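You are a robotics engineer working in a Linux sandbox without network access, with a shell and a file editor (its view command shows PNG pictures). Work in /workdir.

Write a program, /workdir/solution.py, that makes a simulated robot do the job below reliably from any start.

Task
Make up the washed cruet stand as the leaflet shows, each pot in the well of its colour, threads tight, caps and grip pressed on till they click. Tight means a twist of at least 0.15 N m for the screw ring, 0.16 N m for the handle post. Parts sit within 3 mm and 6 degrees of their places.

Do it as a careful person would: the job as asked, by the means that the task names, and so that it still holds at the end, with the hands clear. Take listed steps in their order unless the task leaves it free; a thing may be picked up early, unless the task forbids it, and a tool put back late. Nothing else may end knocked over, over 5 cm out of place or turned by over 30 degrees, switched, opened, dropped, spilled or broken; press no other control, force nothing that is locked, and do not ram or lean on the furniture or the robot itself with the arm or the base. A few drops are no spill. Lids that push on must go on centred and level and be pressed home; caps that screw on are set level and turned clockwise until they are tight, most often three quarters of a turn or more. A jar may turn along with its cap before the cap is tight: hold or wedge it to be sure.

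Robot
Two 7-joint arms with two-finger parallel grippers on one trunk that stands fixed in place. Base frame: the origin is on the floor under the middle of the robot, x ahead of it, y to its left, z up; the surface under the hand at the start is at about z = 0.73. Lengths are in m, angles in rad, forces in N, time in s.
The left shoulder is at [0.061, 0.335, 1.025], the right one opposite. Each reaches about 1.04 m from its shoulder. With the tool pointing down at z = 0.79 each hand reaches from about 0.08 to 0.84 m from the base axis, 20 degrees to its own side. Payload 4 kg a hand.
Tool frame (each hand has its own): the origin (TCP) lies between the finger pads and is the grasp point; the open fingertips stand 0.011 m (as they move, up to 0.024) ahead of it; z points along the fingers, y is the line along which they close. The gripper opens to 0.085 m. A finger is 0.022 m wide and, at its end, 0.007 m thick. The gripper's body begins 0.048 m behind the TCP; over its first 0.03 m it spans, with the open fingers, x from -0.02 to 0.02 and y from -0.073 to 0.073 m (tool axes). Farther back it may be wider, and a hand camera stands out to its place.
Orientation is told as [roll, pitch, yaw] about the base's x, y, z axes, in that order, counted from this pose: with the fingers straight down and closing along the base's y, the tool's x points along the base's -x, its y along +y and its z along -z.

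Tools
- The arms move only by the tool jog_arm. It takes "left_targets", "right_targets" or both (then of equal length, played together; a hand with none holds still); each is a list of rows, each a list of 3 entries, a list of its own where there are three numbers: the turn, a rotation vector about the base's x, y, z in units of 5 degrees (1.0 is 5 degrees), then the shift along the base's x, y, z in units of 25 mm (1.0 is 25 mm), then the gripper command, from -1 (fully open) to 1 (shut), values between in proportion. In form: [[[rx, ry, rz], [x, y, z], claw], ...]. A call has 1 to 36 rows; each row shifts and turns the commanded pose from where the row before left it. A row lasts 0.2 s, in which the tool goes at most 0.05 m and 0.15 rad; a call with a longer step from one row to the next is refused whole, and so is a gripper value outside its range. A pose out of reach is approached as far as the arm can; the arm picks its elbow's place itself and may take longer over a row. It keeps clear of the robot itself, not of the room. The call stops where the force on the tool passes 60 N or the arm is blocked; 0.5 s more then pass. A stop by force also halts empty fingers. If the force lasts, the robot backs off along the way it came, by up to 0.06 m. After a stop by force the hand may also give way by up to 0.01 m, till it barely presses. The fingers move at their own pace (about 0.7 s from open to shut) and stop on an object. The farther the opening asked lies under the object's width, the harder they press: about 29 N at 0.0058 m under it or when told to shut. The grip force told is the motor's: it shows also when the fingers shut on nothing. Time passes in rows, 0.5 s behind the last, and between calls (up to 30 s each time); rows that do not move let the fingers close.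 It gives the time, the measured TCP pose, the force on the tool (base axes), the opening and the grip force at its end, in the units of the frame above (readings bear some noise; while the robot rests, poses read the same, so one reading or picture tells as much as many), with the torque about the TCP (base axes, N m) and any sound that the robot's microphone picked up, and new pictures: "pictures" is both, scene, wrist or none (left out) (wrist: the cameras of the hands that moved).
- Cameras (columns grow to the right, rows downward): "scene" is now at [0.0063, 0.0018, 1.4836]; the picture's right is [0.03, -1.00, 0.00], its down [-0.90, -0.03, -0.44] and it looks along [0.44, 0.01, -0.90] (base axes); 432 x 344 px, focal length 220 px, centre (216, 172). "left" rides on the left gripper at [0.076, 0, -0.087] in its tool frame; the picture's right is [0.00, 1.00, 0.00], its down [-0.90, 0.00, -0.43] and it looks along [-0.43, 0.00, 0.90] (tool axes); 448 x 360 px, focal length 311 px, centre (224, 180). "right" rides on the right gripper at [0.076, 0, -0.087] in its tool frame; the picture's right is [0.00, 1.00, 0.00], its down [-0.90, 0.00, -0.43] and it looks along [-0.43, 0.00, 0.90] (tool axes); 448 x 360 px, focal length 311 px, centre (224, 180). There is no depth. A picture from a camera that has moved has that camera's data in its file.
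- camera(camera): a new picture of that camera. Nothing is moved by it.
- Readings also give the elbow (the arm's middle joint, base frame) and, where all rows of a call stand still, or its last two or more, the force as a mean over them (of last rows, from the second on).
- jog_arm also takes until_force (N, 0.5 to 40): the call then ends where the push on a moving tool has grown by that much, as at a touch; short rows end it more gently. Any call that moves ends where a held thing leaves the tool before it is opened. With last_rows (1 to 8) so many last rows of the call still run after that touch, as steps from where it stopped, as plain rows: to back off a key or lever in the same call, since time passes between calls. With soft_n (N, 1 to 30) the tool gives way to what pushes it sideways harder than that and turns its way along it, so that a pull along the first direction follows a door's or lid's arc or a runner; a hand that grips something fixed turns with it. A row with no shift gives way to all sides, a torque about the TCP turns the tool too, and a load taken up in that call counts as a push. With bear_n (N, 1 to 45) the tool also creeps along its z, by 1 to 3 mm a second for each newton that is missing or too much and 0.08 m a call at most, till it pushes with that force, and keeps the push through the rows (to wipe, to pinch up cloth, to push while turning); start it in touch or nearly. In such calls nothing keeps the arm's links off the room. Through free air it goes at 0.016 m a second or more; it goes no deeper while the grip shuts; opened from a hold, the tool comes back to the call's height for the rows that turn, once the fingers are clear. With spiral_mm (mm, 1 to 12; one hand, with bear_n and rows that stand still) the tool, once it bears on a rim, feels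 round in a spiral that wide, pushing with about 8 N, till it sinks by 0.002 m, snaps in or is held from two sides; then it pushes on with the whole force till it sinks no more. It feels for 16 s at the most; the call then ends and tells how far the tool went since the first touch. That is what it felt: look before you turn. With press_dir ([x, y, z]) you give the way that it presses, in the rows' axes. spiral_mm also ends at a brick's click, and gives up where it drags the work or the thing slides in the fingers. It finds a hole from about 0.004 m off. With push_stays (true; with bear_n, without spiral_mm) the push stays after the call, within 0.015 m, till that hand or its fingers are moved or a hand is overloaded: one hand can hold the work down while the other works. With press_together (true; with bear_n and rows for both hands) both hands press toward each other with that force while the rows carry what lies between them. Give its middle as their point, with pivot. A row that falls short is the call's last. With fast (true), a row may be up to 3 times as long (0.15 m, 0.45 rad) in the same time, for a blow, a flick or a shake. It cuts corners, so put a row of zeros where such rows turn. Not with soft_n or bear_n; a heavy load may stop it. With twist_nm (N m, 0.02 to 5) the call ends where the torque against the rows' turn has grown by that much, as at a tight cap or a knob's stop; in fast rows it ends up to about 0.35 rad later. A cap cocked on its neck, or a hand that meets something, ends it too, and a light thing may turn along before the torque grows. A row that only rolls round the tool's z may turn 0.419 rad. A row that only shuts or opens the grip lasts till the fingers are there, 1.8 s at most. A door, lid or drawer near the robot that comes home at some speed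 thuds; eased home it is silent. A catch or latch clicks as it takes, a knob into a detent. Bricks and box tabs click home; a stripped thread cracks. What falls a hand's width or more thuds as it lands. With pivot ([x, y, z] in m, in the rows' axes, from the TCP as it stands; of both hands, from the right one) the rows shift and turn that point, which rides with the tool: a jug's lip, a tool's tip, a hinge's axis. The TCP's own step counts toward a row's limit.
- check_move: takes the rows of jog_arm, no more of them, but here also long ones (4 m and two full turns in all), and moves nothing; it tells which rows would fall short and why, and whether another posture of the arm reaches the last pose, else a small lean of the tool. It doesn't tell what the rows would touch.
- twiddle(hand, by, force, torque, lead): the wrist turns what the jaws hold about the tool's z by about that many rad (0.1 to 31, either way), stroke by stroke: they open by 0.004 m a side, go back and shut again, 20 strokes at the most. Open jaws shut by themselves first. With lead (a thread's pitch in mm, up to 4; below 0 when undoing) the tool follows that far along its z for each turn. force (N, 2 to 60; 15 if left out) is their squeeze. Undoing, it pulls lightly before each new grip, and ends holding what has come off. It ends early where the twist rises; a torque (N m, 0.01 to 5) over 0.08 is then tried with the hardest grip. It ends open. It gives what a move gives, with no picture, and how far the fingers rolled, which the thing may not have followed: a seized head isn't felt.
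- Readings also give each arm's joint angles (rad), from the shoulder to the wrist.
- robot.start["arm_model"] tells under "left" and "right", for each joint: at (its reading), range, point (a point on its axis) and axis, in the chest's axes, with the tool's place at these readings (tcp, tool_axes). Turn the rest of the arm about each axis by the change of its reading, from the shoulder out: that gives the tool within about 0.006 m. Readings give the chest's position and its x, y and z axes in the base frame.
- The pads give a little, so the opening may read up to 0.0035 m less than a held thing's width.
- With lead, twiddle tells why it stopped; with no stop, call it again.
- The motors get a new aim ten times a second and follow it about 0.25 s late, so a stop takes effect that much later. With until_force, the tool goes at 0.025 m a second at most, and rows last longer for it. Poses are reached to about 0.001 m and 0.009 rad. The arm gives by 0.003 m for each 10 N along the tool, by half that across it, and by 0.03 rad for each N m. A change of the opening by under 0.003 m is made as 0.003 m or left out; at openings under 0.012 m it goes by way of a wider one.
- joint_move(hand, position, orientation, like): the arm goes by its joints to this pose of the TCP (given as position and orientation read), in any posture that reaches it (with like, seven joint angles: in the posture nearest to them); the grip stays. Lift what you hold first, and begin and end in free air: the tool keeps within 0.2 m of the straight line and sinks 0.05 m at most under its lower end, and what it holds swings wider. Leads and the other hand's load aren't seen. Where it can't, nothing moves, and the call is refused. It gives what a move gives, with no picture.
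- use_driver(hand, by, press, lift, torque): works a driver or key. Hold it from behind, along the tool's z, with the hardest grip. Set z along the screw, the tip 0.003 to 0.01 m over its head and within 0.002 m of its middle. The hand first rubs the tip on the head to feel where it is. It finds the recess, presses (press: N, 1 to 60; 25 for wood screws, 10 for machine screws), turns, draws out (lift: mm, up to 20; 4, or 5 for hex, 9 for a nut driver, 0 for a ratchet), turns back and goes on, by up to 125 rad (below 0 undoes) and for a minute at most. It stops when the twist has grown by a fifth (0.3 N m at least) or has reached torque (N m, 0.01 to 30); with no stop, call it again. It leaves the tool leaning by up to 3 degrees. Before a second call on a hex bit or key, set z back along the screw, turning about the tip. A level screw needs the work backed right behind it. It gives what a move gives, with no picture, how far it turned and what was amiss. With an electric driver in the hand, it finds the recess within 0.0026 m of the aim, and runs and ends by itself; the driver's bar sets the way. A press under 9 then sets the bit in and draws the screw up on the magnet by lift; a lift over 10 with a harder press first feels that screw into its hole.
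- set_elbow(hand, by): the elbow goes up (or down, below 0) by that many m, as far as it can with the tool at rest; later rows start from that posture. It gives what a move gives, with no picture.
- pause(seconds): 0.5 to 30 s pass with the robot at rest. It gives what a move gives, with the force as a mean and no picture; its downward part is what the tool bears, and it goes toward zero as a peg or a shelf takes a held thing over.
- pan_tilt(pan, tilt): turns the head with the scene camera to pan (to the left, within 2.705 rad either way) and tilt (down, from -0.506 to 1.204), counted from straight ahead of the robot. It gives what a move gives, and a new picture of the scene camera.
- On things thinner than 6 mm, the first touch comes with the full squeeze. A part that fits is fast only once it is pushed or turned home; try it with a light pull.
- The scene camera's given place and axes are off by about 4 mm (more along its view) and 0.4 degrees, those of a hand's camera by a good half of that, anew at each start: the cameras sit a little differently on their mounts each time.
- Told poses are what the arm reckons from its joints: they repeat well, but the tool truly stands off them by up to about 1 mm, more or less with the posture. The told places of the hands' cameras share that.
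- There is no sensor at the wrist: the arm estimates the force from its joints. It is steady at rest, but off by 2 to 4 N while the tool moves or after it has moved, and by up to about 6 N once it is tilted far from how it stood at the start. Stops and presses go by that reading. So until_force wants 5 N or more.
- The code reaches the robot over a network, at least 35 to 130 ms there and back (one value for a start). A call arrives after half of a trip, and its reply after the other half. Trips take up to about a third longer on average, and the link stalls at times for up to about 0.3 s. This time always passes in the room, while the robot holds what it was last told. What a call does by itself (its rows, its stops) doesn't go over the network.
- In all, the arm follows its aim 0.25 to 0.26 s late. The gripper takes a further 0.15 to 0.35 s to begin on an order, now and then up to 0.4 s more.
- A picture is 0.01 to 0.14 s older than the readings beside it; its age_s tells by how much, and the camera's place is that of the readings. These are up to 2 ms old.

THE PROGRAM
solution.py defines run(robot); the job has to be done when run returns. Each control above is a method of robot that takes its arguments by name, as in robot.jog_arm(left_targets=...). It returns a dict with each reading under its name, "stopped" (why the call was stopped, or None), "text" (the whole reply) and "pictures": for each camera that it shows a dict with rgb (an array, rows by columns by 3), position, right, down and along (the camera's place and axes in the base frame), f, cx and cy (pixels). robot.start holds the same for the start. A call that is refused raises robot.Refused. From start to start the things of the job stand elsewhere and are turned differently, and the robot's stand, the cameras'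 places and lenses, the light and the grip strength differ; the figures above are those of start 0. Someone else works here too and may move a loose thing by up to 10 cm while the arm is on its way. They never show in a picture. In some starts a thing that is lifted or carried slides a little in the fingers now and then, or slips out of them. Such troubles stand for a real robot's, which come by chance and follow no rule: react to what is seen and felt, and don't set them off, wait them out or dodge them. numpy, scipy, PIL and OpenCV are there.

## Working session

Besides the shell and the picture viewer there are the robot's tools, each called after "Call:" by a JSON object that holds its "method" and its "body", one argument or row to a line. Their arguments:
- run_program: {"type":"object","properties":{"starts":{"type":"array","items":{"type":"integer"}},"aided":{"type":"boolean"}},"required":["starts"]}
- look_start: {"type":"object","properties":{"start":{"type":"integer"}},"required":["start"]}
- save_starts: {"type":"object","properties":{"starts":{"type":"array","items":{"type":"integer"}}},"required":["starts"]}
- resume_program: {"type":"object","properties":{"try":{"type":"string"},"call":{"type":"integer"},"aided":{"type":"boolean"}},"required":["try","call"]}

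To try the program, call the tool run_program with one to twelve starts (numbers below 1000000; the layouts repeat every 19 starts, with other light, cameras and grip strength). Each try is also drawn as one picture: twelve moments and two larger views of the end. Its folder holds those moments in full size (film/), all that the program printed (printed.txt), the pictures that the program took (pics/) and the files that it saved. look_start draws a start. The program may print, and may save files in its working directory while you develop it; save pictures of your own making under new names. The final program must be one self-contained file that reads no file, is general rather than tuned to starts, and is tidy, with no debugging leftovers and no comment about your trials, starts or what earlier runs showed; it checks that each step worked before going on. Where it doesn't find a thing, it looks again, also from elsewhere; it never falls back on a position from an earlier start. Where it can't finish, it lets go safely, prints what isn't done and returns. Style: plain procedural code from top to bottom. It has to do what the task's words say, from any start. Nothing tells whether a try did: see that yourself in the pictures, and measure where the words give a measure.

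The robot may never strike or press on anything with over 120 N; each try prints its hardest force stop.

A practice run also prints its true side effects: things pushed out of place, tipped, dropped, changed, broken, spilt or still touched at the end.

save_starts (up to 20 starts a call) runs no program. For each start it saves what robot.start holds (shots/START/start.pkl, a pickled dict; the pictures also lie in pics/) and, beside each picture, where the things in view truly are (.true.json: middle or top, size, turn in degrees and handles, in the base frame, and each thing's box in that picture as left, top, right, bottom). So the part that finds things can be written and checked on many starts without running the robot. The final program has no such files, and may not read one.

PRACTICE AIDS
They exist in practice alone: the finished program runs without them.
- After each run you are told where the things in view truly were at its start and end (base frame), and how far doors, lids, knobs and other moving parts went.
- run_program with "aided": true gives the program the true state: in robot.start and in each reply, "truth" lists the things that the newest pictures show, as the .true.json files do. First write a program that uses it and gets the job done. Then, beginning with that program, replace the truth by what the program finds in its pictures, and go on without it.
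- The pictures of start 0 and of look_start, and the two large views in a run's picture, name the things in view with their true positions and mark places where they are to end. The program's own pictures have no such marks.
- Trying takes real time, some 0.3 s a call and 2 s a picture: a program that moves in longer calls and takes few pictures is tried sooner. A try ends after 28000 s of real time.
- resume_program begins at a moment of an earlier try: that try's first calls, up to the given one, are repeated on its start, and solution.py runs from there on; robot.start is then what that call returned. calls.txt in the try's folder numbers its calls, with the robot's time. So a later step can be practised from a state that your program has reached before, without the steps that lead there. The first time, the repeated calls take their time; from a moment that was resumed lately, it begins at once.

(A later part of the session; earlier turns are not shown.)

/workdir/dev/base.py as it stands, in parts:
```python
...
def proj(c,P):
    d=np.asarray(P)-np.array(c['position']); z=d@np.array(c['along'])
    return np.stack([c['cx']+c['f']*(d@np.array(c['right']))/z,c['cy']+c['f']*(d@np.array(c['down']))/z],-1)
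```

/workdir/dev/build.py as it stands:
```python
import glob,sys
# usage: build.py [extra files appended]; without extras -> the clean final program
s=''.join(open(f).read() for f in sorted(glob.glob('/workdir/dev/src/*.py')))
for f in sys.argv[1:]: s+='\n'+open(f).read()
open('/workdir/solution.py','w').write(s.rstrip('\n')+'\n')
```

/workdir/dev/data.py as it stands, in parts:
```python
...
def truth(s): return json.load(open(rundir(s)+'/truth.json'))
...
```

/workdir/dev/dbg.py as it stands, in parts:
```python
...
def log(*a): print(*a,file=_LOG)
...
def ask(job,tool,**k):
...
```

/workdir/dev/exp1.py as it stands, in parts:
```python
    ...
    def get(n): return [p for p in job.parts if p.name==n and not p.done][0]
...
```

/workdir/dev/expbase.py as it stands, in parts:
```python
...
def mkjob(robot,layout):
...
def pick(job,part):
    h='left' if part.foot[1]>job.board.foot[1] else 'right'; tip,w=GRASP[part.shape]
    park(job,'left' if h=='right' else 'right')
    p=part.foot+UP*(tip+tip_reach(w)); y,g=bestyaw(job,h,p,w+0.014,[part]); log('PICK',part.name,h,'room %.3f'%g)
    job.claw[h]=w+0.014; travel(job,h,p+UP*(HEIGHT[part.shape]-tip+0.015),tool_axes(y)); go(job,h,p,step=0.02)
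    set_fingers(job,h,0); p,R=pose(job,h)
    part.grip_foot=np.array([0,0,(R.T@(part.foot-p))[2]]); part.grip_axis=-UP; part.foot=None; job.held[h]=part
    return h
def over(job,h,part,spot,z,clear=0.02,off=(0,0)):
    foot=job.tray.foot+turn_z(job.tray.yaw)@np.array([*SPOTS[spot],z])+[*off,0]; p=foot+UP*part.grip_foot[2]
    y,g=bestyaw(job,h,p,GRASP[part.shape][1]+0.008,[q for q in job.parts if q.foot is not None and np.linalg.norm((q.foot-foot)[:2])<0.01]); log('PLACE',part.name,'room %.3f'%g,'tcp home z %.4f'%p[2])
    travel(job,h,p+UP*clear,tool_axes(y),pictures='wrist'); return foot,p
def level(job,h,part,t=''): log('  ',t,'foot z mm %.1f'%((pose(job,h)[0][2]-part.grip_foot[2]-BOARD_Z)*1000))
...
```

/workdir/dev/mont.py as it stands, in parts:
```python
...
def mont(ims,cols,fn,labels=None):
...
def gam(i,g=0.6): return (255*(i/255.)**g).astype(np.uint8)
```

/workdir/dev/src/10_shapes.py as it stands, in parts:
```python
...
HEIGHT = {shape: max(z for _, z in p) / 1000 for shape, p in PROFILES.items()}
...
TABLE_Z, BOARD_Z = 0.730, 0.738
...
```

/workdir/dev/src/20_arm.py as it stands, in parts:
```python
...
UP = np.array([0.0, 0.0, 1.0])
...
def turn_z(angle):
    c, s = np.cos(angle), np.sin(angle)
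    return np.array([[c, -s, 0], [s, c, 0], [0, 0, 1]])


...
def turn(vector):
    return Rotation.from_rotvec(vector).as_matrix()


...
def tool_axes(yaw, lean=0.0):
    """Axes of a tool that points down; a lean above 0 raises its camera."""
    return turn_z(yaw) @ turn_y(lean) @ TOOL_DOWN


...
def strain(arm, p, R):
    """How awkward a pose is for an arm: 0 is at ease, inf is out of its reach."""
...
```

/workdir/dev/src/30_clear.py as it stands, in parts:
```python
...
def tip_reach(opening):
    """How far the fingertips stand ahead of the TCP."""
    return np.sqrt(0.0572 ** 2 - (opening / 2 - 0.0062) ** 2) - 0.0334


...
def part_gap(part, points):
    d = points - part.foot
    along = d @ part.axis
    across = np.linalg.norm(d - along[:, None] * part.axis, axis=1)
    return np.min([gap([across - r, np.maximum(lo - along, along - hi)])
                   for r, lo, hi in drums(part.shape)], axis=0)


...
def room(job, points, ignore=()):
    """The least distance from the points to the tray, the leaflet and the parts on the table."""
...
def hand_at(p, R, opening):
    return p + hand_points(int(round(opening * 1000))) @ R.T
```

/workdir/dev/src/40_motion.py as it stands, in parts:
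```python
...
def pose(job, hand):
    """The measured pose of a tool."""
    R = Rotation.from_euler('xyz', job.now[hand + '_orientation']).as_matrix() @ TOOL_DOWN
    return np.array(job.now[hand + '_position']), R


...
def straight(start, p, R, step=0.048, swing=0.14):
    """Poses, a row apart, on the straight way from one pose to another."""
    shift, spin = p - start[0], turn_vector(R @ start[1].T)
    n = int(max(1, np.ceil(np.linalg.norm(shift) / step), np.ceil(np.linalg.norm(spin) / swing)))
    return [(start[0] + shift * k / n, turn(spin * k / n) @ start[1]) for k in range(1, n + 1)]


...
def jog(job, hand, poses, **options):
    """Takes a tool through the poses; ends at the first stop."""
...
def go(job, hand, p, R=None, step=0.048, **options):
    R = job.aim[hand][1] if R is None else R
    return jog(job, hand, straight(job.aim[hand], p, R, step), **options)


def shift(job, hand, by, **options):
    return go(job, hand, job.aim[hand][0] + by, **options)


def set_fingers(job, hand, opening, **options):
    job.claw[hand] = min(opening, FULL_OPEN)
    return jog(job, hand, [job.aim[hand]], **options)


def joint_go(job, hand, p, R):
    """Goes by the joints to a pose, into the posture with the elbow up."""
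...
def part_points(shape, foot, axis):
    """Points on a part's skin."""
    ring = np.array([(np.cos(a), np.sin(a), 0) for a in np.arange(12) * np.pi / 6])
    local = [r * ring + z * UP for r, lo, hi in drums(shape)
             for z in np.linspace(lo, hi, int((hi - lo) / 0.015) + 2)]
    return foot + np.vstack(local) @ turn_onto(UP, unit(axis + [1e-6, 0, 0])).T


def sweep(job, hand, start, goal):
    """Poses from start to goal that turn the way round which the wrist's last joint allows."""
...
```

```bash
cd /workdir; grep -E "^M|TRUTH|heard|TWI|twiddle" runs/016_start8/out.txt | sed -e 's/ q\[[^]]*\]//' | cut -c1-300
```

```text
TRUTH ring [0.383, 0.099, 0.823] [0.813, 0.833] -88.0 0 shaker 88.0 REL 355.0
TWIST 0.08 stopped in row 7 (right hand): the torque grew by the amount asked; the commanded pose is now the measured one
TRUTH ring [0.383, 0.099, 0.823] [0.813, 0.833] -91.0 0 shaker 88.0 REL 358.0
TRUTH ring [0.383, 0.099, 0.823] [0.813, 0.833] -88.0 0 shaker 88.0 REL 355.0
TWIST 0.12 stopped in row 4 (right hand): the torque grew by the amount asked; the commanded pose is now the measured one
TRUTH ring [0.383, 0.099, 0.823] [0.813, 0.833] -89.0 0 shaker 87.0 REL 355.0
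TRUTH ring [0.383, 0.099, 0.823] [0.813, 0.833] -88.0 0 shaker 88.0 REL 355.0
TWIST 0.15 stopped in row 21 (right hand): the torque grew by the amount asked; the commanded pose is now the measured one
TRUTH ring [0.383, 0.099, 0.823] [0.813, 0.833] -101.0 0 shaker 87.0 REL 7.0
TRUTH ring [0.383, 0.099, 0.823] [0.813, 0.833] -88.0 0 shaker 87.0 REL 354.0
TWIST 0.15 stopped in row 15 (right hand): the torque grew by the amount asked; the commanded pose is now the measured one
TRUTH ring [0.383, 0.099, 0.823] [0.813, 0.833] -97.0 0 shaker 87.0 REL 3.0
TRUTH ring [0.383, 0.099, 0.823] [0.813, 0.833] -88.0 0 shaker 87.0 REL 354.0
TWIST 0.2 stopped in row 14 (right hand): the torque grew by the amount asked; the commanded pose is now the measured one
TRUTH ring [0.383, 0.099, 0.823] [0.813, 0.833] -96.0 0 shaker 87.0 REL 2.0
TRUTH ring [0.383, 0.099, 0.823] [0.813, 0.833] -88.0 0 shaker 87.0 REL 354.0
TWIST 0.25 stopped in row 19 (right hand): the torque grew by the amount asked; the commanded pose is now the measured one
TRUTH ring [0.383, 0.098, 0.823] [0.813, 0.833] -100.0 0 shaker 86.0 REL 5.0
TRUTH ring [0.383, 0.099, 0.823] [0.813, 0.833] -83.0 0 shaker 86.0 REL 348.0
   #14 749s twiddle r n0 p[0.3828 0.0985 0.8409] o[-0.002 0.002 1.824] F[1.3 -0.6 -0.2] M[0.2 0.16 0.17] w61.6 {'by': 0.9, 'force': 30, 'torque': 0.15} ['fingers rolled: 0.175', 'strokes: 2', 'stopped: the twist at the wrist rose to the torque asked for']
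TWIDDLE 0.15 the twist at the wrist rose to the torque asked for
TRUTH ring [0.383, 0.099, 0.823] [0.813, 0.833] -100.0 0 shaker 86.0 REL 5.0
TRUTH ring [0.383, 0.099, 0.823] [0.813, 0.833] -88.0 0 shaker 87.0 REL 354.0
   #17 764s twiddle r n0 p[0.3828 0.0987 0.8411] o[-0.002 0.002 1.806] F[1.0 -0.3 -1.6] M[0.15 0.08 0.04] w61.9 {'by': 0.9, 'force': 30, 'torque': 0.2} ['fingers rolled: 0.157', 'strokes: 2', 'stopped: the twist at the wrist rose to the torque asked for']
TWIDDLE 0.2 the twist at the wrist rose to the torque asked for
TRUTH ring [0.383, 0.099, 0.823] [0.813, 0.833] -106.0 0 shaker 86.0 REL 11.0
```

```bash
cd /workdir
cat > dev/exp4.py <<'E'
def tr(job):
    T={t['name']:t for t in job.now['truth']}
    a,b=T.get('handle post'),T.get('cruet tray')
    if a and b: log('TRUTH post',a['centre'],a['foot_top_z'],a['yaw'],a['tilt'],'tray',b['centre'],b['yaw'],'REL',(b['yaw']-a['yaw'])%360)
def stroke(job,h,f,by,swing):
    p,R=job.aim[h]
    poses=[(p,R)]*2+straight((p,R),p,turn_z(-by)@R,swing=swing)
    jog(job,h,poses,bear_n=f,pictures='wrist'); tr(job)
    shift(job,h,UP*0.0006*f); job.aim[h]=pose(job,h)
def run(robot):
    job=mkjob(robot,8); ask(job,'pan_tilt',pan=2.0,tilt=0.0)
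    part=[p for p in job.parts if p.shape=='post'][0]
    h=pick(job,part); foot,p=over(job,h,part,'stud',0.016,0.025)
    go(job,h,p-UP*0.006,step=0.004,until_force=6,pictures='wrist'); level(job,h,part,'touch'); tr(job)
    c=job.aim[h][0].copy(); c[:2]=p[:2]; R0=tool_axes(np.arctan2(*(c-job.arms[h].shoulder)[1::-1])+np.pi)
    for i in range(16):
        set_fingers(job,h,0.025); poses=sweep(job,h,job.aim[h],(c,turn_z(1.2)@R0)); jog(job,h,poses); job.aim[h]=pose(job,h); go(job,h,c,turn_z(1.2)@R0); set_fingers(job,h,0)
        stroke(job,h,8,2.4,0.14)
    set_fingers(job,h,0.045); shift(job,h,UP*0.07)
    Rg=tool_axes(np.arctan2(*(c-job.arms[h].shoulder)[1::-1])+0.15,-np.radians(38)); g=np.array([c[0],c[1],BOARD_Z+0.029]); pg=g-Rg[:,2]*(tip_reach(0.029)-0.004)
    part.foot=np.array([c[0],c[1],BOARD_Z+0.018]); job.held[h]=None
    log('strain',strain(job.arms[h],pg,Rg),'room',part_gap(part,hand_at(pg,Rg,0.045)).min(),hand_at(pg,Rg,0.029)[:,2].min()-BOARD_Z,room(job,hand_at(pg,Rg,0.045),[part]))
    shift(job,h,UP*0.05); joint_go(job,h,pg-0.08*Rg[:,2]+0.12*UP,Rg); go(job,h,pg-0.08*Rg[:,2]); go(job,h,pg,step=0.015,pictures='wrist'); tr(job)
    for k in range(3):
        set_fingers(job,h,0)
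        jog(job,h,[(g+turn_z(-a)@(pg-g),turn_z(-a)@Rg) for a in np.linspace(0.05,0.3,6)],pictures='wrist'); tr(job)
        set_fingers(job,h,0.045); jog(job,h,[(g+turn_z(-a)@(pg-g),turn_z(-a)@Rg) for a in (0.2,0.1,0)],pictures='wrist'); tr(job)
    go(job,h,pg-0.08*Rg[:,2])
E
python3 dev/build.py dev/dbg.py dev/expbase.py dev/exp4.py
```

```text
(no output)
```

Call:
{"method": "run_program", "body": {
  "starts": [8],
  "aided": true
}}

```text
start 8: the program ran to its end; ended at 263 s after 126 calls; force stops 0; side effects: none; picture: runs/017_start8/film.png
truly, at the start (base frame, m): cruet tray middle [0.42, -0.01, 0.755], turned -90.0 degrees; brown cruet middle [0.315, 0.272, 0.783], turned 72.0 degrees; pourer middle [0.522, 0.399, 0.754], turned -87.0 degrees; green cruet middle [0.559, 0.313, 0.783], turned 70.0 degrees; pourer middle [0.57, 0.413, 0.754], turned 76.0 degrees; white shaker middle [0.57, -0.344, 0.771], turned 82.0 degrees; sifter middle [0.55, -0.097, 0.745], turned -11.0 degrees; blue shaker middle [0.555, -0.469, 0.771], turned -163.0 degrees; sifter middle [0.324, -0.302, 0.745], turned -122.0 degrees; red chilli pot middle [0.446, 0.365, 0.76], turned -1.0 degrees; steel liner middle [0.407, 0.252, 0.764], turned 81.0 degrees; red lid middle [0.337, 0.187, 0.752], turned -112.0 degrees; yellow toothpick pot middle [0.368, -0.466, 0.768], turned -106.0 degrees; dust cap middle [0.392, 0.449, 0.757], turned -107.0 degrees; dust cap middle [0.353, 0.395, 0.757], turned 98.0 degrees; screw ring middle [0.55, -0.277, 0.748], turned -87.0 degrees
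truly, at the end (base frame, m): cruet tray middle [0.42, -0.01, 0.755], turned -90.0 degrees; pourer middle [0.522, 0.399, 0.754], turned -87.0 degrees; green cruet middle [0.559, 0.313, 0.783], turned 70.0 degrees; pourer middle [0.57, 0.413, 0.754], turned 76.0 degrees; sifter middle [0.55, -0.097, 0.745], turned -11.0 degrees; red chilli pot middle [0.446, 0.365, 0.76], turned -1.0 degrees; steel liner middle [0.407, 0.252, 0.764], turned 81.0 degrees; red lid middle [0.337, 0.187, 0.752], turned -112.0 degrees; screw ring middle [0.55, -0.277, 0.748], turned -87.0 degrees; handle post middle [0.46, -0.01, 0.83], turned -50.0 degrees; beige prep board middle [0.4, -0.01, 0.734], turned -90.0 degrees; cruet leaflet middle [0.718, -0.015, 0.863], turned -87.0 degrees
```

```bash
cd /workdir; grep -E "^M|TRUTH|heard|strain|bear_n|stopped" runs/017_start8/out.txt | sed -e 's/ q\[[^]]*\]//' -e "s/{.*}//" | cut -c1-200; tail -16 runs/017_start8/out.txt | grep "#" | cut -c1-200
```

```text
   #11 26s  r n8 p[0.4603 -0.0103 0.8909] o[-0.002 0.0 1.742] F[-0.5 1.0 -0.3] M[-0.07 -0.09 0.03] w14.8  ['stopped in row 7 (right hand): the force on the tool changed by as much as was asked']
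TRUTH post [0.46, -0.01, 0.835] [0.761, 0.908] -50.0 0 tray [0.42, -0.01, 0.755] -90.0 REL 320.0
   #16 40s  r n20 p[0.4602 -0.0101 0.8911] o[-0.005 0.002 2.625] F[1.7 -3.4 7.1] M[0.23 0.22 -0.14] w14.8  
TRUTH post [0.46, -0.01, 0.834] [0.761, 0.908] 173.0 0 tray [0.42, -0.01, 0.755] -90.0 REL 97.0
   #22 52s  r n20 p[0.4606 -0.0101 0.8906] o[-0.004 0.0 2.622] F[-0.2 -3.3 11.2] M[0.19 0.27 -0.01] w14.8  
TRUTH post [0.46, -0.01, 0.834] [0.76, 0.907] 36.0 0 tray [0.42, -0.01, 0.755] -90.0 REL 234.0
   #28 65s  r n20 p[0.4602 -0.01 0.8901] o[-0.005 -0.002 2.625] F[-2.3 -0.4 5.9] M[-0.11 -0.23 -0.08] w14.8  
TRUTH post [0.46, -0.01, 0.833] [0.76, 0.907] -102.0 0 tray [0.42, -0.01, 0.755] -90.0 REL 12.0
   #34 78s  r n20 p[0.4598 -0.0096 0.8898] o[-0.003 -0.002 2.627] F[0.2 -0.8 7.6] M[-0.1 0.13 0.06] w14.8  
TRUTH post [0.46, -0.01, 0.833] [0.759, 0.906] 121.0 0 tray [0.42, -0.01, 0.755] -90.0 REL 149.0
   #40 91s  r n20 p[0.4604 -0.0099 0.8911] o[-0.002 0.002 2.62] F[-0.1 -2.1 8.8] M[-0.02 0.21 0.06] w14.8  
TRUTH post [0.46, -0.01, 0.832] [0.759, 0.906] -16.0 0 tray [0.42, -0.01, 0.755] -90.0 REL 286.0
   #46 103s  r n20 p[0.4599 -0.0097 0.8907] o[-0.004 0.001 2.622] F[-1.6 0.0 7.7] M[0.05 -0.06 -0.02] w14.8  
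TRUTH post [0.46, -0.01, 0.832] [0.758, 0.905] -154.0 0 tray [0.42, -0.01, 0.755] -90.0 REL 64.0
   #52 116s  r n20 p[0.4606 -0.0099 0.8907] o[-0.005 0.007 2.619] F[1.7 -2.0 8.1] M[0.02 0.26 -0.02] w14.8  
TRUTH post [0.46, -0.01, 0.831] [0.758, 0.905] 69.0 0 tray [0.42, -0.01, 0.755] -90.0 REL 201.0
   #58 129s  r n20 p[0.4602 -0.0095 0.8905] o[0.0 0.0 2.63] F[-0.3 -3.7 8.7] M[0.32 0.11 -0.04] w14.8  
TRUTH post [0.46, -0.01, 0.831] [0.757, 0.904] -67.0 0 tray [0.42, -0.01, 0.755] -90.0 REL 337.0
   #64 141s  r n20 p[0.4603 -0.0096 0.8901] o[-0.002 0.002 2.621] F[-1.1 -3.7 7.9] M[0.33 -0.06 -0.11] w14.8  
TRUTH post [0.46, -0.01, 0.83] [0.757, 0.904] 157.0 0 tray [0.42, -0.01, 0.755] -90.0 REL 113.0
   #70 154s  r n20 p[0.4608 -0.0099 0.8901] o[-0.005 0.006 2.625] F[0.4 -2.5 6.4] M[0.21 0.0 -0.09] w14.8  
TRUTH post [0.46, -0.01, 0.83] [0.756, 0.903] 21.0 0 tray [0.42, -0.01, 0.755] -90.0 REL 249.0
   #76 166s  r n20 p[0.4596 -0.0093 0.8863] o[-0.004 0.004 2.63] F[-1.8 -2.1 5.2] M[0.05 -0.17 0.22] w14.8  
TRUTH post [0.46, -0.01, 0.83] [0.756, 0.903] -36.0 0 tray [0.42, -0.01, 0.755] -90.0 REL 306.0
   #82 180s  r n20 p[0.4601 -0.0096 0.8844] o[0.0 0.002 2.632] F[-3.0 -4.3 7.4] M[0.32 -0.08 0.13] w14.8  
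TRUTH post [0.46, -0.01, 0.83] [0.756, 0.903] -36.0 0 tray [0.42, -0.01, 0.755] -90.0 REL 306.0
   #88 193s  r n20 p[0.4596 -0.0093 0.8837] o[-0.006 0.0 2.629] F[-1.5 -0.3 4.6] M[0.02 0.02 0.21] w14.8  
TRUTH post [0.46, -0.01, 0.83] [0.756, 0.903] -36.0 0 tray [0.42, -0.01, 0.755] -90.0 REL 306.0
   #94 206s  r n20 p[0.4581 -0.0087 0.8843] o[-0.007 0.0 2.628] F[-1.7 0.6 6.5] M[0.09 -0.14 0.17] w14.8  
TRUTH post [0.46, -0.01, 0.83] [0.756, 0.903] -37.0 0 tray [0.42, -0.01, 0.755] -90.0 REL 307.0
   #100 218s  r n20 p[0.4608 -0.0098 0.8838] o[-0.004 0.004 2.625] F[-0.8 0.2 5.6] M[-0.27 -0.08 0.17] w14.8  
TRUTH post [0.46, -0.01, 0.83] [0.756, 0.903] -37.0 0 tray [0.42, -0.01, 0.755] -90.0 REL 307.0
   #106 231s  r n20 p[0.4601 -0.0094 0.8851] o[-0.002 -0.002 2.632] F[-3.5 -2.2 6.9] M[0.15 -0.16 0.11] w14.8  
TRUTH post [0.46, -0.01, 0.83] [0.756, 0.903] -37.0 0 tray [0.42, -0.01, 0.755] -90.0 REL 307.0
strain inf room 0.008041989282069022 0.019075680756990843 -0.00953250117425819
TRUTH post [0.46, -0.01, 0.83] [0.756, 0.903] -37.0 0 tray [0.42, -0.01, 0.755] -90.0 REL 307.0
TRUTH post [0.46, -0.01, 0.83] [0.756, 0.903] -50.0 0 tray [0.42, -0.01, 0.755] -90.0 REL 320.0
TRUTH post [0.46, -0.01, 0.83] [0.756, 0.903] -50.0 0 tray [0.42, -0.01, 0.755] -90.0 REL 320.0
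TRUTH post [0.46, -0.01, 0.83] [0.756, 0.903] -50.0 0 tray [0.42, -0.01, 0.755] -90.0 REL 320.0
TRUTH post [0.46, -0.01, 0.83] [0.756, 0.903] -50.0 0 tray [0.42, -0.01, 0.755] -90.0 REL 320.0
TRUTH post [0.46, -0.01, 0.83] [0.756, 0.903] -50.0 0 tray [0.42, -0.01, 0.755] -90.0 REL 320.0
TRUTH post [0.46, -0.01, 0.83] [0.756, 0.903] -50.0 0 tray [0.42, -0.01, 0.755] -90.0 REL 320.0
   #116 249s  r n1 p[0.4497 -0.0161 0.7827] o[0.003 -0.665 0.531] F[1.1 0.1 -0.4] M[0.34 -0.25 0.12] w45.4 q[1.1 0.8 0.5 2.3 -2.9 0.6 -0.6]  
   #117 250s  r n3 p[0.4518 -0.0184 0.7832] o[0.0 -0.67 0.833] F[1.2 -0.3 -1.4] M[0.36 -0.29 0.14] w45.4 q[0.9 0.8 0.5 2.3 -2.5 0.7 -0.5] {'pictures': 'wrist'} 
   #118 252s  r n1 p[0.452 -0.0191 0.7821] o[0.003 -0.662 0.829] F[1.7 2.7 0.1] M[-0.12 -0.24 -0.28] w29.5 q[0.9 0.8 0.5 2.3 -2.5 0.7 -0.6]  
   #119 253s  r n6 p[0.4496 -0.0162 0.7821] o[-0.009 -0.666 0.543] F[3.6 -1.0 1.9] M[0.05 -0.2 0.22] w29.5 q[1.2 0.8 0.6 2.3 -2.8 0.6 -0.7] {'pictures': 'wrist'} 
   #120 254s  r n1 p[0.4493 -0.0154 0.782] o[0.004 -0.669 0.527] F[1.5 0.3 -0.4] M[0.27 -0.32 0.07] w45.4 q[1.2 0.8 0.6 2.3 -2.8 0.6 -0.7]  
   #121 256s  r n3 p[0.4512 -0.0189 0.782] o[0.002 -0.665 0.827] F[-0.1 2.0 -2.5] M[0.21 -0.43 -0.09] w45.4 q[0.9 0.8 0.5 2.3 -2.5 0.7 -0.6] {'pictures': 'wrist'} 
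   #122 257s  r n1 p[0.452 -0.0195 0.7819] o[0.002 -0.665 0.831] F[1.2 -0.4 -1.4] M[0.28 -0.24 -0.03] w29.5 q[0.9 0.8 0.5 2.3 -2.5 0.7 -0.6]  
   #123 259s  r n6 p[0.4509 -0.0156 0.7818] o[-0.003 -0.661 0.543] F[3.4 -1.5 -0.5] M[0.49 -0.39 0.29] w29.5 q[1.2 0.8 0.6 2.3 -2.8 0.6 -0.7] {'pictures': 'wrist'} 
   #124 260s  r n1 p[0.4509 -0.0156 0.7818] o[-0.003 -0.661 0.545] F[-0.9 -1.9 -0.5] M[0.55 -0.38 0.06] w44.6 q[1.2 0.8 0.6 2.3 -2.8 0.6 -0.7]  
   #125 262s  r n3 p[0.4513 -0.0187 0.782] o[0.002 -0.667 0.824] F[-0.5 1.4 -1.2] M[0.25 -0.31 -0.08] w44.6 q[1.0 0.8 0.5 2.3 -2.5 0.7 -0.6] {'pictures': 'wrist'} 
   #126 263s  r n2 p[0.4178 -0.0557 0.8451] o[0.004 -0.667 0.822] F[1.8 0.6 -0.2] M[0.33 0.02 0.12] w44.6 q[1.0 0.5 0.6 2.5 -2.3 0.6 -0.6]  
```

```bash
cd /workdir
cat dev/data.py dev/mont.py dev/base.py; cat dev/vis0.py; python3 - <<'E'
import sys; sys.path.insert(0,'/workdir/dev')
from data import *
L=log(3); print([(e['tag'],list(e.keys())) for e in L][:3]); print(len(L))
E
```

```text
from base import *
import glob
def rundir(s): return glob.glob(f'/workdir/runs/00[56]_start{s}')[0]
def truth(s): return json.load(open(rundir(s)+'/truth.json'))
def log(s): return pickle.load(open(rundir(s)+'/log.pkl','rb'))
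import numpy as np, cv2
from PIL import Image
def mont(ims,cols,fn,labels=None):
    h=max(i.shape[0] for i in ims); w=max(i.shape[1] for i in ims); rows=(len(ims)+cols-1)//cols
    W=np.zeros((rows*h,cols*w,3),np.uint8)
    for k,i in enumerate(ims):
        i=np.ascontiguousarray(i).copy()
        if i.ndim==2: i=np.dstack([i]*3)
        if labels: cv2.putText(i,str(labels[k]),(2,12),cv2.FONT_HERSHEY_SIMPLEX,0.42,(255,255,0),1,cv2.LINE_AA)
        W[k//cols*h:k//cols*h+i.shape[0],k%cols*w:k%cols*w+i.shape[1]]=i
    Image.fromarray(W).save(fn)
def gam(i,g=0.6): return (255*(i/255.)**g).astype(np.uint8)
import numpy as np, cv2, pickle, json, os, sys
from scipy.spatial.transform import Rotation as Rot
R0=np.diag([-1.,1.,-1.])
def rpy2R(o): return Rot.from_euler('xyz',o).as_matrix()@R0
def R2rpy(R): return Rot.from_matrix(R@R0).as_euler('xyz')
def ray(c,u,v): 
    return np.array(c['along'])+np.array(c['right'])*(u-c['cx'])/c['f']+np.array(c['down'])*(v-c['cy'])/c['f']
def onz(c,u,v,z):
    d=ray(c,u,v); p=np.array(c['position']); return p+d*(z-p[2])/d[2]
def proj(c,P):
    d=np.asarray(P)-np.array(c['position']); z=d@np.array(c['along'])
    return np.stack([c['cx']+c['f']*(d@np.array(c['right']))/z,c['cy']+c['f']*(d@np.array(c['down']))/z],-1)
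from base import *
from mont import *
def unit(v): v=np.asarray(v,float); return v/np.linalg.norm(v,axis=-1,keepdims=True)
def raster(prof):
    m=np.zeros((640,140),np.uint8); cv2.fillPoly(m,[np.round(np.array(prof)*4*16).astype(np.int32)],1,shift=4)
    m=np.hstack([m[:,:2]|m[:,1:3],m[:,2:]])
    m=np.pad(m,((3,3),(0,0))); return cv2.erode(m,np.ones((3,3)),borderType=cv2.BORDER_REPLICATE)[3:-3]
def outline(prof,rho,h,step=1.5):
    """mm, part frame, eye at (rho,0,h). returns X,T,kind(1 silhouette,0 crease),(i,j,t,theta)"""
    P=np.array(prof,float); d=np.diff(P,axis=0); L=np.hypot(*d.T); d=d/L[:,None]; n=np.c_[d[:,1],-d[:,0]]
    out=[]
    for i in range(1,len(P)-1):
        r,z=P[i]; m=max(8,int(2*np.pi*r/step)); th=(np.arange(m)+.5)*2*np.pi/m
        fa,fb=[(n[k,0]*(rho*np.cos(th)-r)+n[k,1]*(h-z))>0 for k in(i-1,i)]
        convex=d[i-1,0]*d[i,1]-d[i-1,1]*d[i,0]>0
        sil=(fa!=fb)&convex; cr=fa&fb&(d[i-1]@d[i]<0.85)
        for t,s in zip(th[sil|cr],sil[sil|cr]): out.append((i,i,0,t,s,-np.sin(t),np.cos(t),0))
    for i in range(len(d)):
        if n[i,0]<0.05: continue
        c=(n[i,0]*P[i,0]-n[i,1]*(h-P[i,1]))/(n[i,0]*rho+1e-9)
        if abs(c)<1:
            m=max(1,int(round(L[i]/step)))
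            for t in(np.arccos(c),-np.arccos(c)):
                for k in range(m): out.append((i,i+1,(k+.5)/m,t,1,d[i,0]*np.cos(t),d[i,0]*np.sin(t),d[i,1]))
    o=np.array(out); X=place(P,o)
    e=unit(np.array([rho,0,h])-X); s=np.arange(1.0,100,1.0); Q=X[:,None]+e[:,None]*s[None,:,None]
    r=np.round(np.hypot(Q[...,0],Q[...,1])*4).astype(int); z=np.round(Q[...,2]*4).astype(int); M=raster(prof)
    ok=~((z>=0)&(z<640)&(r<140)&(M[z.clip(0,639),r.clip(0,139)]>0)).any(1)
    return X[ok],o[ok,5:8],o[ok,4],o[ok]
def place(P,o):
    rz=P[o[:,0].astype(int)]*(1-o[:,2:3])+P[o[:,1].astype(int)]*o[:,2:3]
    return np.c_[rz[:,0]*np.cos(o[:,3]),rz[:,0]*np.sin(o[:,3]),rz[:,1]]
def frame(b,a,C):
    v=C-b; h=v@a; e=v-h*a; rho=np.linalg.norm(e); ex=e/rho; return np.array([ex,np.cross(a,ex),a]),rho*1000,h*1000
def mkview(pic):
    return dict(img=cv2.GaussianBlur(pic['rgb'].astype(np.float32),(0,0),0.7),rgb=pic['rgb'],p=np.array(pic['position']),R=np.array([pic['right'],pic['down'],pic['along']]),f=pic['f'],c=np.array([pic['cx'],pic['cy']])-0.5)
def project(v,X):
    q=(X-v['p'])@v['R'].T; return v['c']+v['f']*q[...,:2]/q[...,2:]
def measure(v,X,T,reach):
    u=project(v,X); t=unit(project(v,X+T*1e-4)-u); n=np.c_[t[:,1],-t[:,0]]
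    s=np.arange(-reach-1,reach+1.01,0.5); q=(u[:,None]+n[:,None]*s[None,:,None]).astype(np.float32)
    I=cv2.remap(v['img'],q[...,0],q[...,1],cv2.INTER_CUBIC,borderMode=cv2.BORDER_REPLICATE)
    g=np.linalg.norm(I[:,2:]-I[:,:-2],axis=2); s=s[1:-1]
    pk=(g[:,1:-1]>=g[:,:-2])&(g[:,1:-1]>g[:,2:]); sc=pk*np.sqrt(g[:,1:-1])*np.exp(-0.5*(s[1:-1]/reach*1.3)**2)
    k=sc.argmax(1)+1; i=np.arange(len(X)); a,b,c=g[i,k-1],g[i,k],g[i,k+1]
    off=s[k]+0.5*0.5*(a-c)/np.minimum(a-2*b+c,-1e-6)
    w=pk.any(1)*b**2/(b**2+8**2)*((u>3)&(u<np.array(v['img'].shape[1::-1])-4)).all(1)
    return u+n*np.where(w>0,off,0)[:,None],n,w
def draw(v,pts,box=None,k=4,g=0.7):
    u=np.vstack([project(v,X) for X in pts]); 
    if box is None: c=(u.min(0)+u.max(0))/2; r=(u.max(0)-u.min(0)).max()/2+6; box=(c[0]-r,c[1]-r,c[0]+r,c[1]+r); k=200/(2*r)
    x0,y0,x1,y1=box; M=np.array([[k,0,-x0*k],[0,k,-y0*k]],float)
    im=gam(cv2.warpAffine(v['rgb'],M,(int(round((x1-x0)*k)),int(round((y1-y0)*k))),flags=cv2.INTER_CUBIC),g)
    for q in (u-[x0,y0])*k:
        if 0<=q[0]<im.shape[1]-1 and 0<=q[1]<im.shape[0]-1: im[int(round(q[1])),int(round(q[0]))]=(0,255,255)
    return im[::-1,::-1]
[('scene', ['tag', 'cam', 'pic', 'truth', 'r']), ('survey', ['tag', 'cam', 'pic', 'truth', 'r']), ('survey', ['tag', 'cam', 'pic', 'truth', 'r'])]
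13
```

```bash
cd /workdir; rm -f view/*.png; python3 - <<'E'
import sys; sys.path.insert(0,'/workdir/dev')
from data import *
from mont import *
L=log(11); ims=[gam(e['pic']['rgb'],0.75)[::-1,::-1] for e in L[1:]]
mont(ims,4,'view/a.png',[e['cam']+str(np.round(e['pic']['position'],2)) for e in L[1:]])
E
```

```text
(no output)
```

View /workdir/view/a.png

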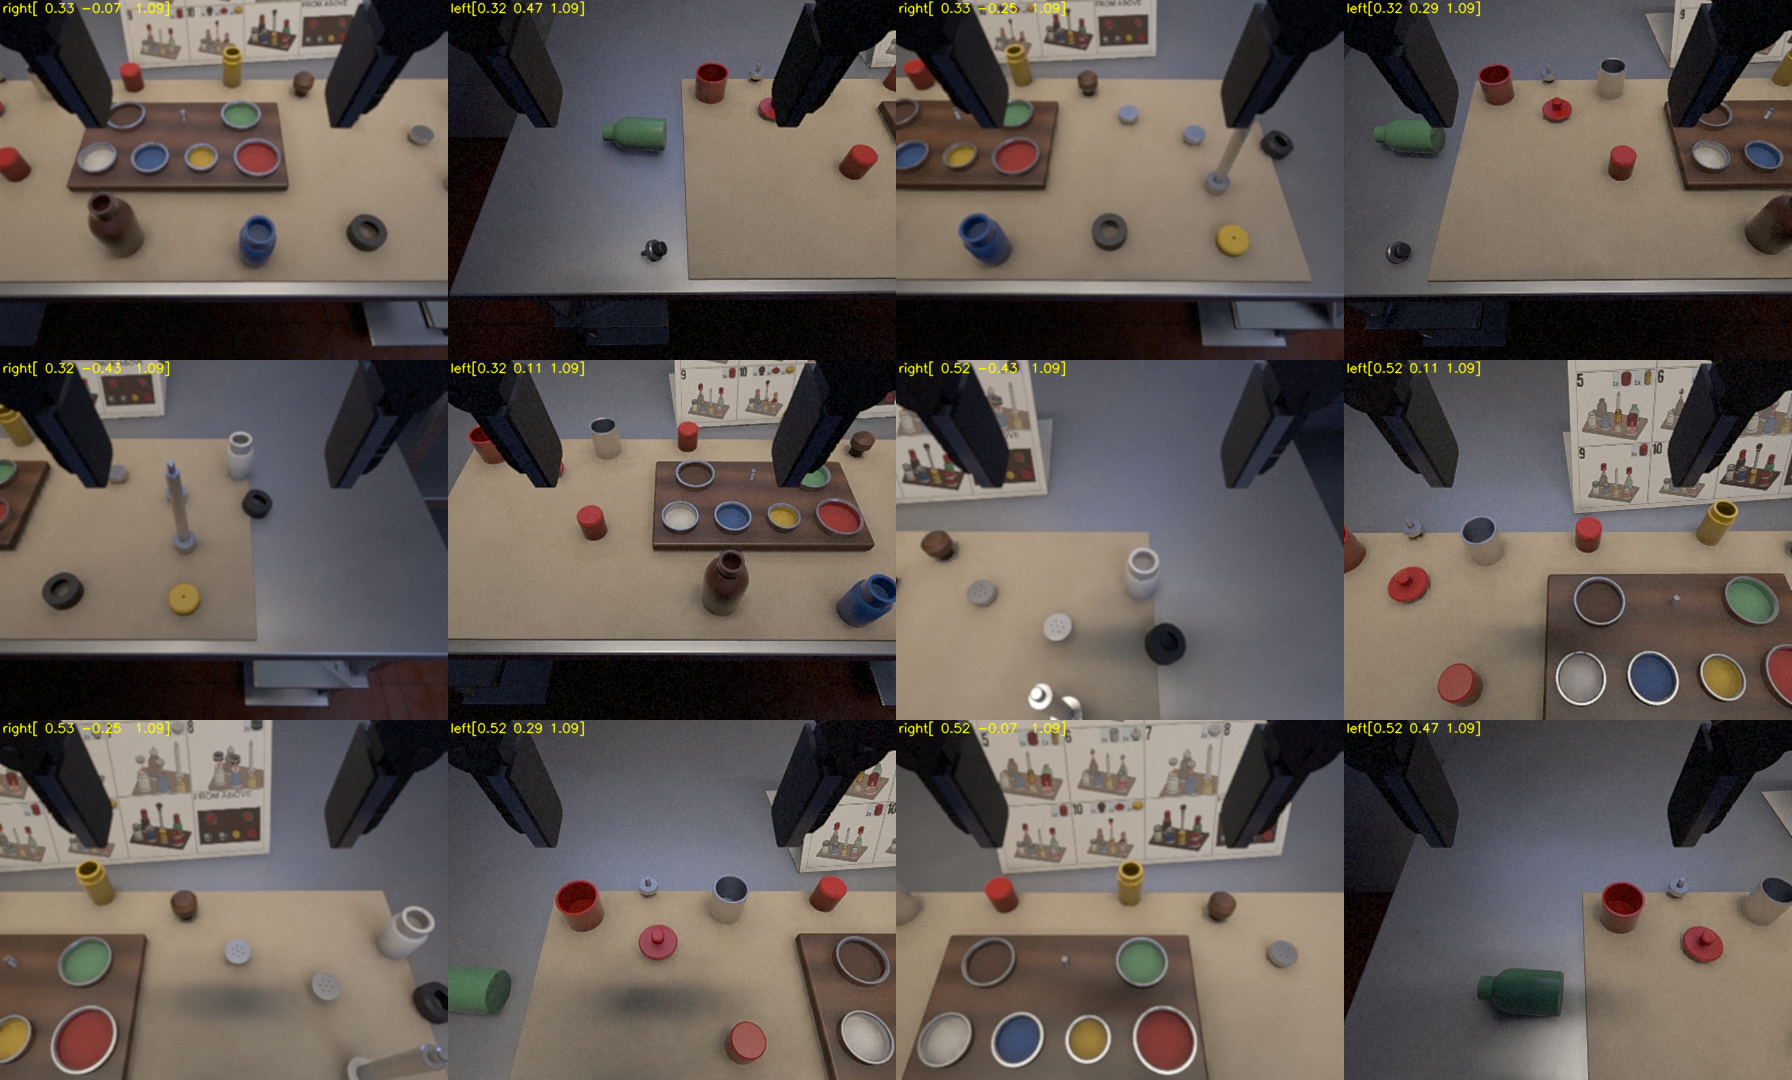

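```bash
cd /workdir; cat > dev/lib.py <<'E'
# loads the final-style sources as one namespace for offline work
import glob as _g, sys as _s
_s.path.insert(0,'/workdir/dev')
exec(compile(''.join(open(f).read() for f in sorted(_g.glob('/workdir/dev/src/*.py'))),'solution','exec'))
import data, pickle, json, time
from mont import mont, gam
TNAMES={'handle post':'post','brown cruet':'cruet','green cruet':'cruet','white shaker':'shaker','blue shaker':'shaker','red chilli pot':'chilli pot','yellow toothpick pot':'toothpick pot','steel liner':'liner','pourer':'pourer','sifter':'sifter','screw ring':'ring','dust cap':'dust cap','wooden grip':'grip','red lid':'lid','yellow cap':'cap'}
E
cat > dev/col1.py <<'E'
from lib import *
from base import proj
rows={}; bg={'board':[],'table':[]}; refs=[]
for s in range(19):
    T=data.truth(s); L=data.log(s); B=[t for t in T if 'board' in t['name']][0]['centre']
    for e in L[1:]:
        c=e['pic']; img=cv2.GaussianBlur(c['rgb'].astype(np.float32),(0,0),1.0); lg=np.log(img+6)
        def samp(P):
            u=proj(c,P)-0.5; ok=(u[:,0]>2)&(u[:,0]<445)&(u[:,1]>2)&(u[:,1]<225)
            u=np.round(u[ok]).astype(int); return lg[u[:,1],u[:,0]],ok
        g=np.mgrid[-.17:.17:.01,-.45:.45:.01].reshape(2,-1).T; v,ok=samp(np.c_[g+B[:2],np.full(len(g),.738)])
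        if len(v)<50: continue
        br=v.mean(1); ref=np.median(v[br>np.percentile(br,45)],0); refs.append((s,e['cam'],*np.exp(ref)-6))
        bg['board'].append(v[::7]-ref)
        g=np.array([(x,y*k) for x in np.arange(-.15,.2,.02) for y in np.arange(.48,.62,.02) for k in(1,-1)]); v,ok=samp(np.c_[g+B[:2],np.full(len(g),.73)]); bg['table'].append(v-ref)
        for t in T:
            if t['name'] in TNAMES and t['tilt']<3:
                sh=TNAMES[t['name']]; f=np.array([*t['centre'][:2],t['foot_top_z'][0]]); P=part_points(sh,f,UP); P[:,:2]=f[:2]+(P[:,:2]-f[:2])*0.6; P[:,2]=np.clip(P[:,2],f[2]+.004,f[2]+HEIGHT[sh]-.003)
                v,ok=samp(P)
                if ok.all(): rows.setdefault(t['name'],[]).append(np.median(v,0)-ref)
def feat(v): v=np.array(v); return np.c_[v[:,0]-v[:,1],v[:,2]-v[:,1],v.mean(1)]
np.set_printoptions(precision=2,suppress=True,linewidth=200)
W=np.full((900,1400,3),255,np.uint8)
cols={'handle post':(120,120,120),'brown cruet':(120,60,20),'green cruet':(0,160,0),'white shaker':(200,200,200),'blue shaker':(0,0,255),'red chilli pot':(160,0,0),'yellow toothpick pot':(200,170,0),'steel liner':(0,200,200),'pourer':(200,0,200),'sifter':(130,130,255),'screw ring':(0,0,0),'dust cap':(255,0,0),'wooden grip':(200,120,60),'red lid':(255,100,130),'yellow cap':(255,220,0)}
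def plot(F,c,r):
    for a,b,i in F:
        cv2.circle(W,(int(300+a*200),int(450-b*250)),r,c,-1); cv2.circle(W,(int(1000+(a-b)*130),int(250-i*250)),r,c,-1)
for k,v in bg.items(): F=feat(np.vstack(v)); print(k,np.percentile(F,[5,50,95],axis=0).T.tolist().__repr__()[:0],np.percentile(F,[5,50,95],axis=0).T.ravel()); plot(F[::3],(230,215,180) if k=='board' else (190,200,225),1)
for k,v in rows.items(): F=feat(v); print('%-22s'%k,len(F),np.percentile(F,[2,50,98],axis=0).T.ravel()); plot(F,cols[k],2)
r=np.array([x[2:] for x in refs]); print('ref',np.percentile(r,[0,10,50,90,100],axis=0).T)
cv2.imwrite('/workdir/view/a.png',W[...,::-1])
E
rm -f view/*.png; python3 dev/col1.py
```

```text
board  [-0.09  0.    0.21 -0.07  0.    0.17 -1.05 -0.09  0.09]
table  [-0.19 -0.14 -0.1   0.19  0.27  0.37 -0.74 -0.44 -0.1 ]
brown cruet            25 [ 0.18  0.23  0.28 -0.05  0.    0.11 -1.5  -1.26 -1.05]
sifter                 93 [-0.2  -0.11 -0.08  0.11  0.2   0.4  -0.44 -0.09  0.38]
blue shaker            40 [-0.49 -0.33 -0.21  0.43  0.64  0.77 -1.29 -0.98 -0.75]
yellow toothpick pot   43 [ 0.06  0.12  0.15 -0.9  -0.64 -0.32 -1.01 -0.8  -0.64]
screw ring             98 [-0.12 -0.08 -0.01  0.04  0.18  0.26 -1.45 -1.03 -0.68]
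green cruet            30 [-0.52 -0.4  -0.32 -0.2  -0.14 -0.09 -0.99 -0.7  -0.54]
pourer                 98 [-0.22 -0.1  -0.05  0.12  0.24  0.41 -0.55 -0.18  0.24]
dust cap               99 [ 0.65  0.97  1.17 -0.04  0.13  0.28 -1.17 -0.72 -0.39]
yellow cap             34 [ 0.08  0.1   0.12 -0.99 -0.84 -0.59 -0.36 -0.2  -0.09]
handle post            33 [-0.09 -0.03  0.    0.05  0.12  0.2  -0.67 -0.53 -0.36]
steel liner            40 [-0.21 -0.03  0.02 -0.02  0.04  0.35 -1.19 -0.53 -0.28]
red chilli pot         41 [ 0.42  1.18  1.63 -0.13  0.11  0.22 -1.87 -1.49 -0.82]
white shaker           38 [-0.15 -0.07 -0.04  0.08  0.13  0.24 -0.65 -0.23 -0.06]
red lid                51 [ 0.37  0.94  1.44  0.04  0.16  0.47 -1.52 -0.69 -0.45]
wooden grip            28 [ 0.09  0.21  0.32 -0.14 -0.05  0.09 -1.35 -1.   -0.72]
ref [[105.73 117.97 139.   162.33 191.56]
 [ 86.27 101.57 120.15 144.14 164.72]
 [ 61.37  81.61  97.66 119.56 139.35]]
```

View /workdir/view/a.png

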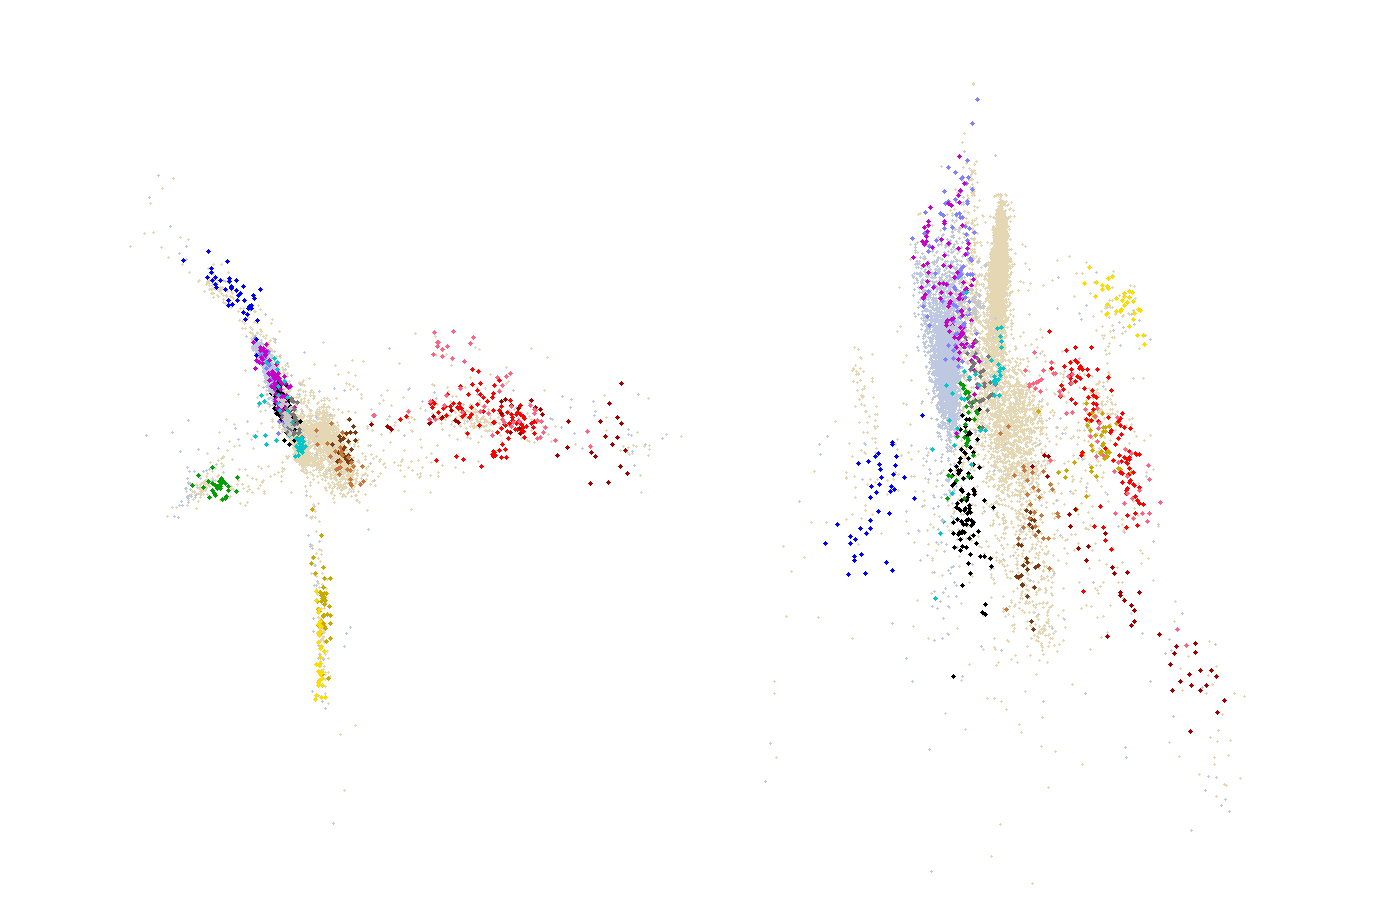

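```bash
cd /workdir; rm -f view/*.png; cat > dev/leaf.py <<'E'
from lib import *
from base import proj
ims=[]
for s in (0,5,9,11,16,18):
    T=data.truth(s); L=data.log(s); c=L[0]['pic']; t=[t for t in T if 'leaf' in t['name']][0]; b=[t for t in T if 'board' in t['name']][0]
    print(s,t['centre'],t['size'],t['yaw'],t['tilt'],np.round(np.array(t['centre'])-b['centre'],3))
    im=cv2.resize(gam(c['rgb'],0.8),None,fx=2,fy=2,interpolation=cv2.INTER_CUBIC); R=turn_z(np.radians(t['yaw']+90)); f=np.array([*t['centre'][:2],0])
    for x,z in ((-.0965,.73),(.0965,.995),(.0965,.73),(0.04,.995)):
        for y in(-.21,.21):
            u=proj(c,f+R@[x,y,z])*2; cv2.circle(im,(int(u[0]),int(u[1])),2,(255,0,0) if z>.8 else (0,0,255),-1)
    ims.append(im[0:520,130:750])
mont(ims,3,'/workdir/view/a.png')
E
python3 dev/leaf.py
```

```text
0 [0.787, 0.058, 0.863] [0.42, 0.193, 0.265] -98.0 0 [0.337 0.068 0.129]
5 [0.873, 0.067, 0.863] [0.42, 0.193, 0.265] -89.0 0 [0.323 0.027 0.129]
9 [0.731, -0.033, 0.863] [0.42, 0.193, 0.265] -96.0 0 [ 0.331 -0.073  0.129]
11 [0.924, -0.1, 0.863] [0.42, 0.193, 0.265] -85.0 0 [ 0.324 -0.09   0.129]
16 [0.859, 0.242, 0.863] [0.42, 0.193, 0.265] -90.0 0 [0.309 0.102 0.129]
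18 [0.738, -0.037, 0.863] [0.42, 0.193, 0.265] -84.0 0 [0.338 0.023 0.129]
```

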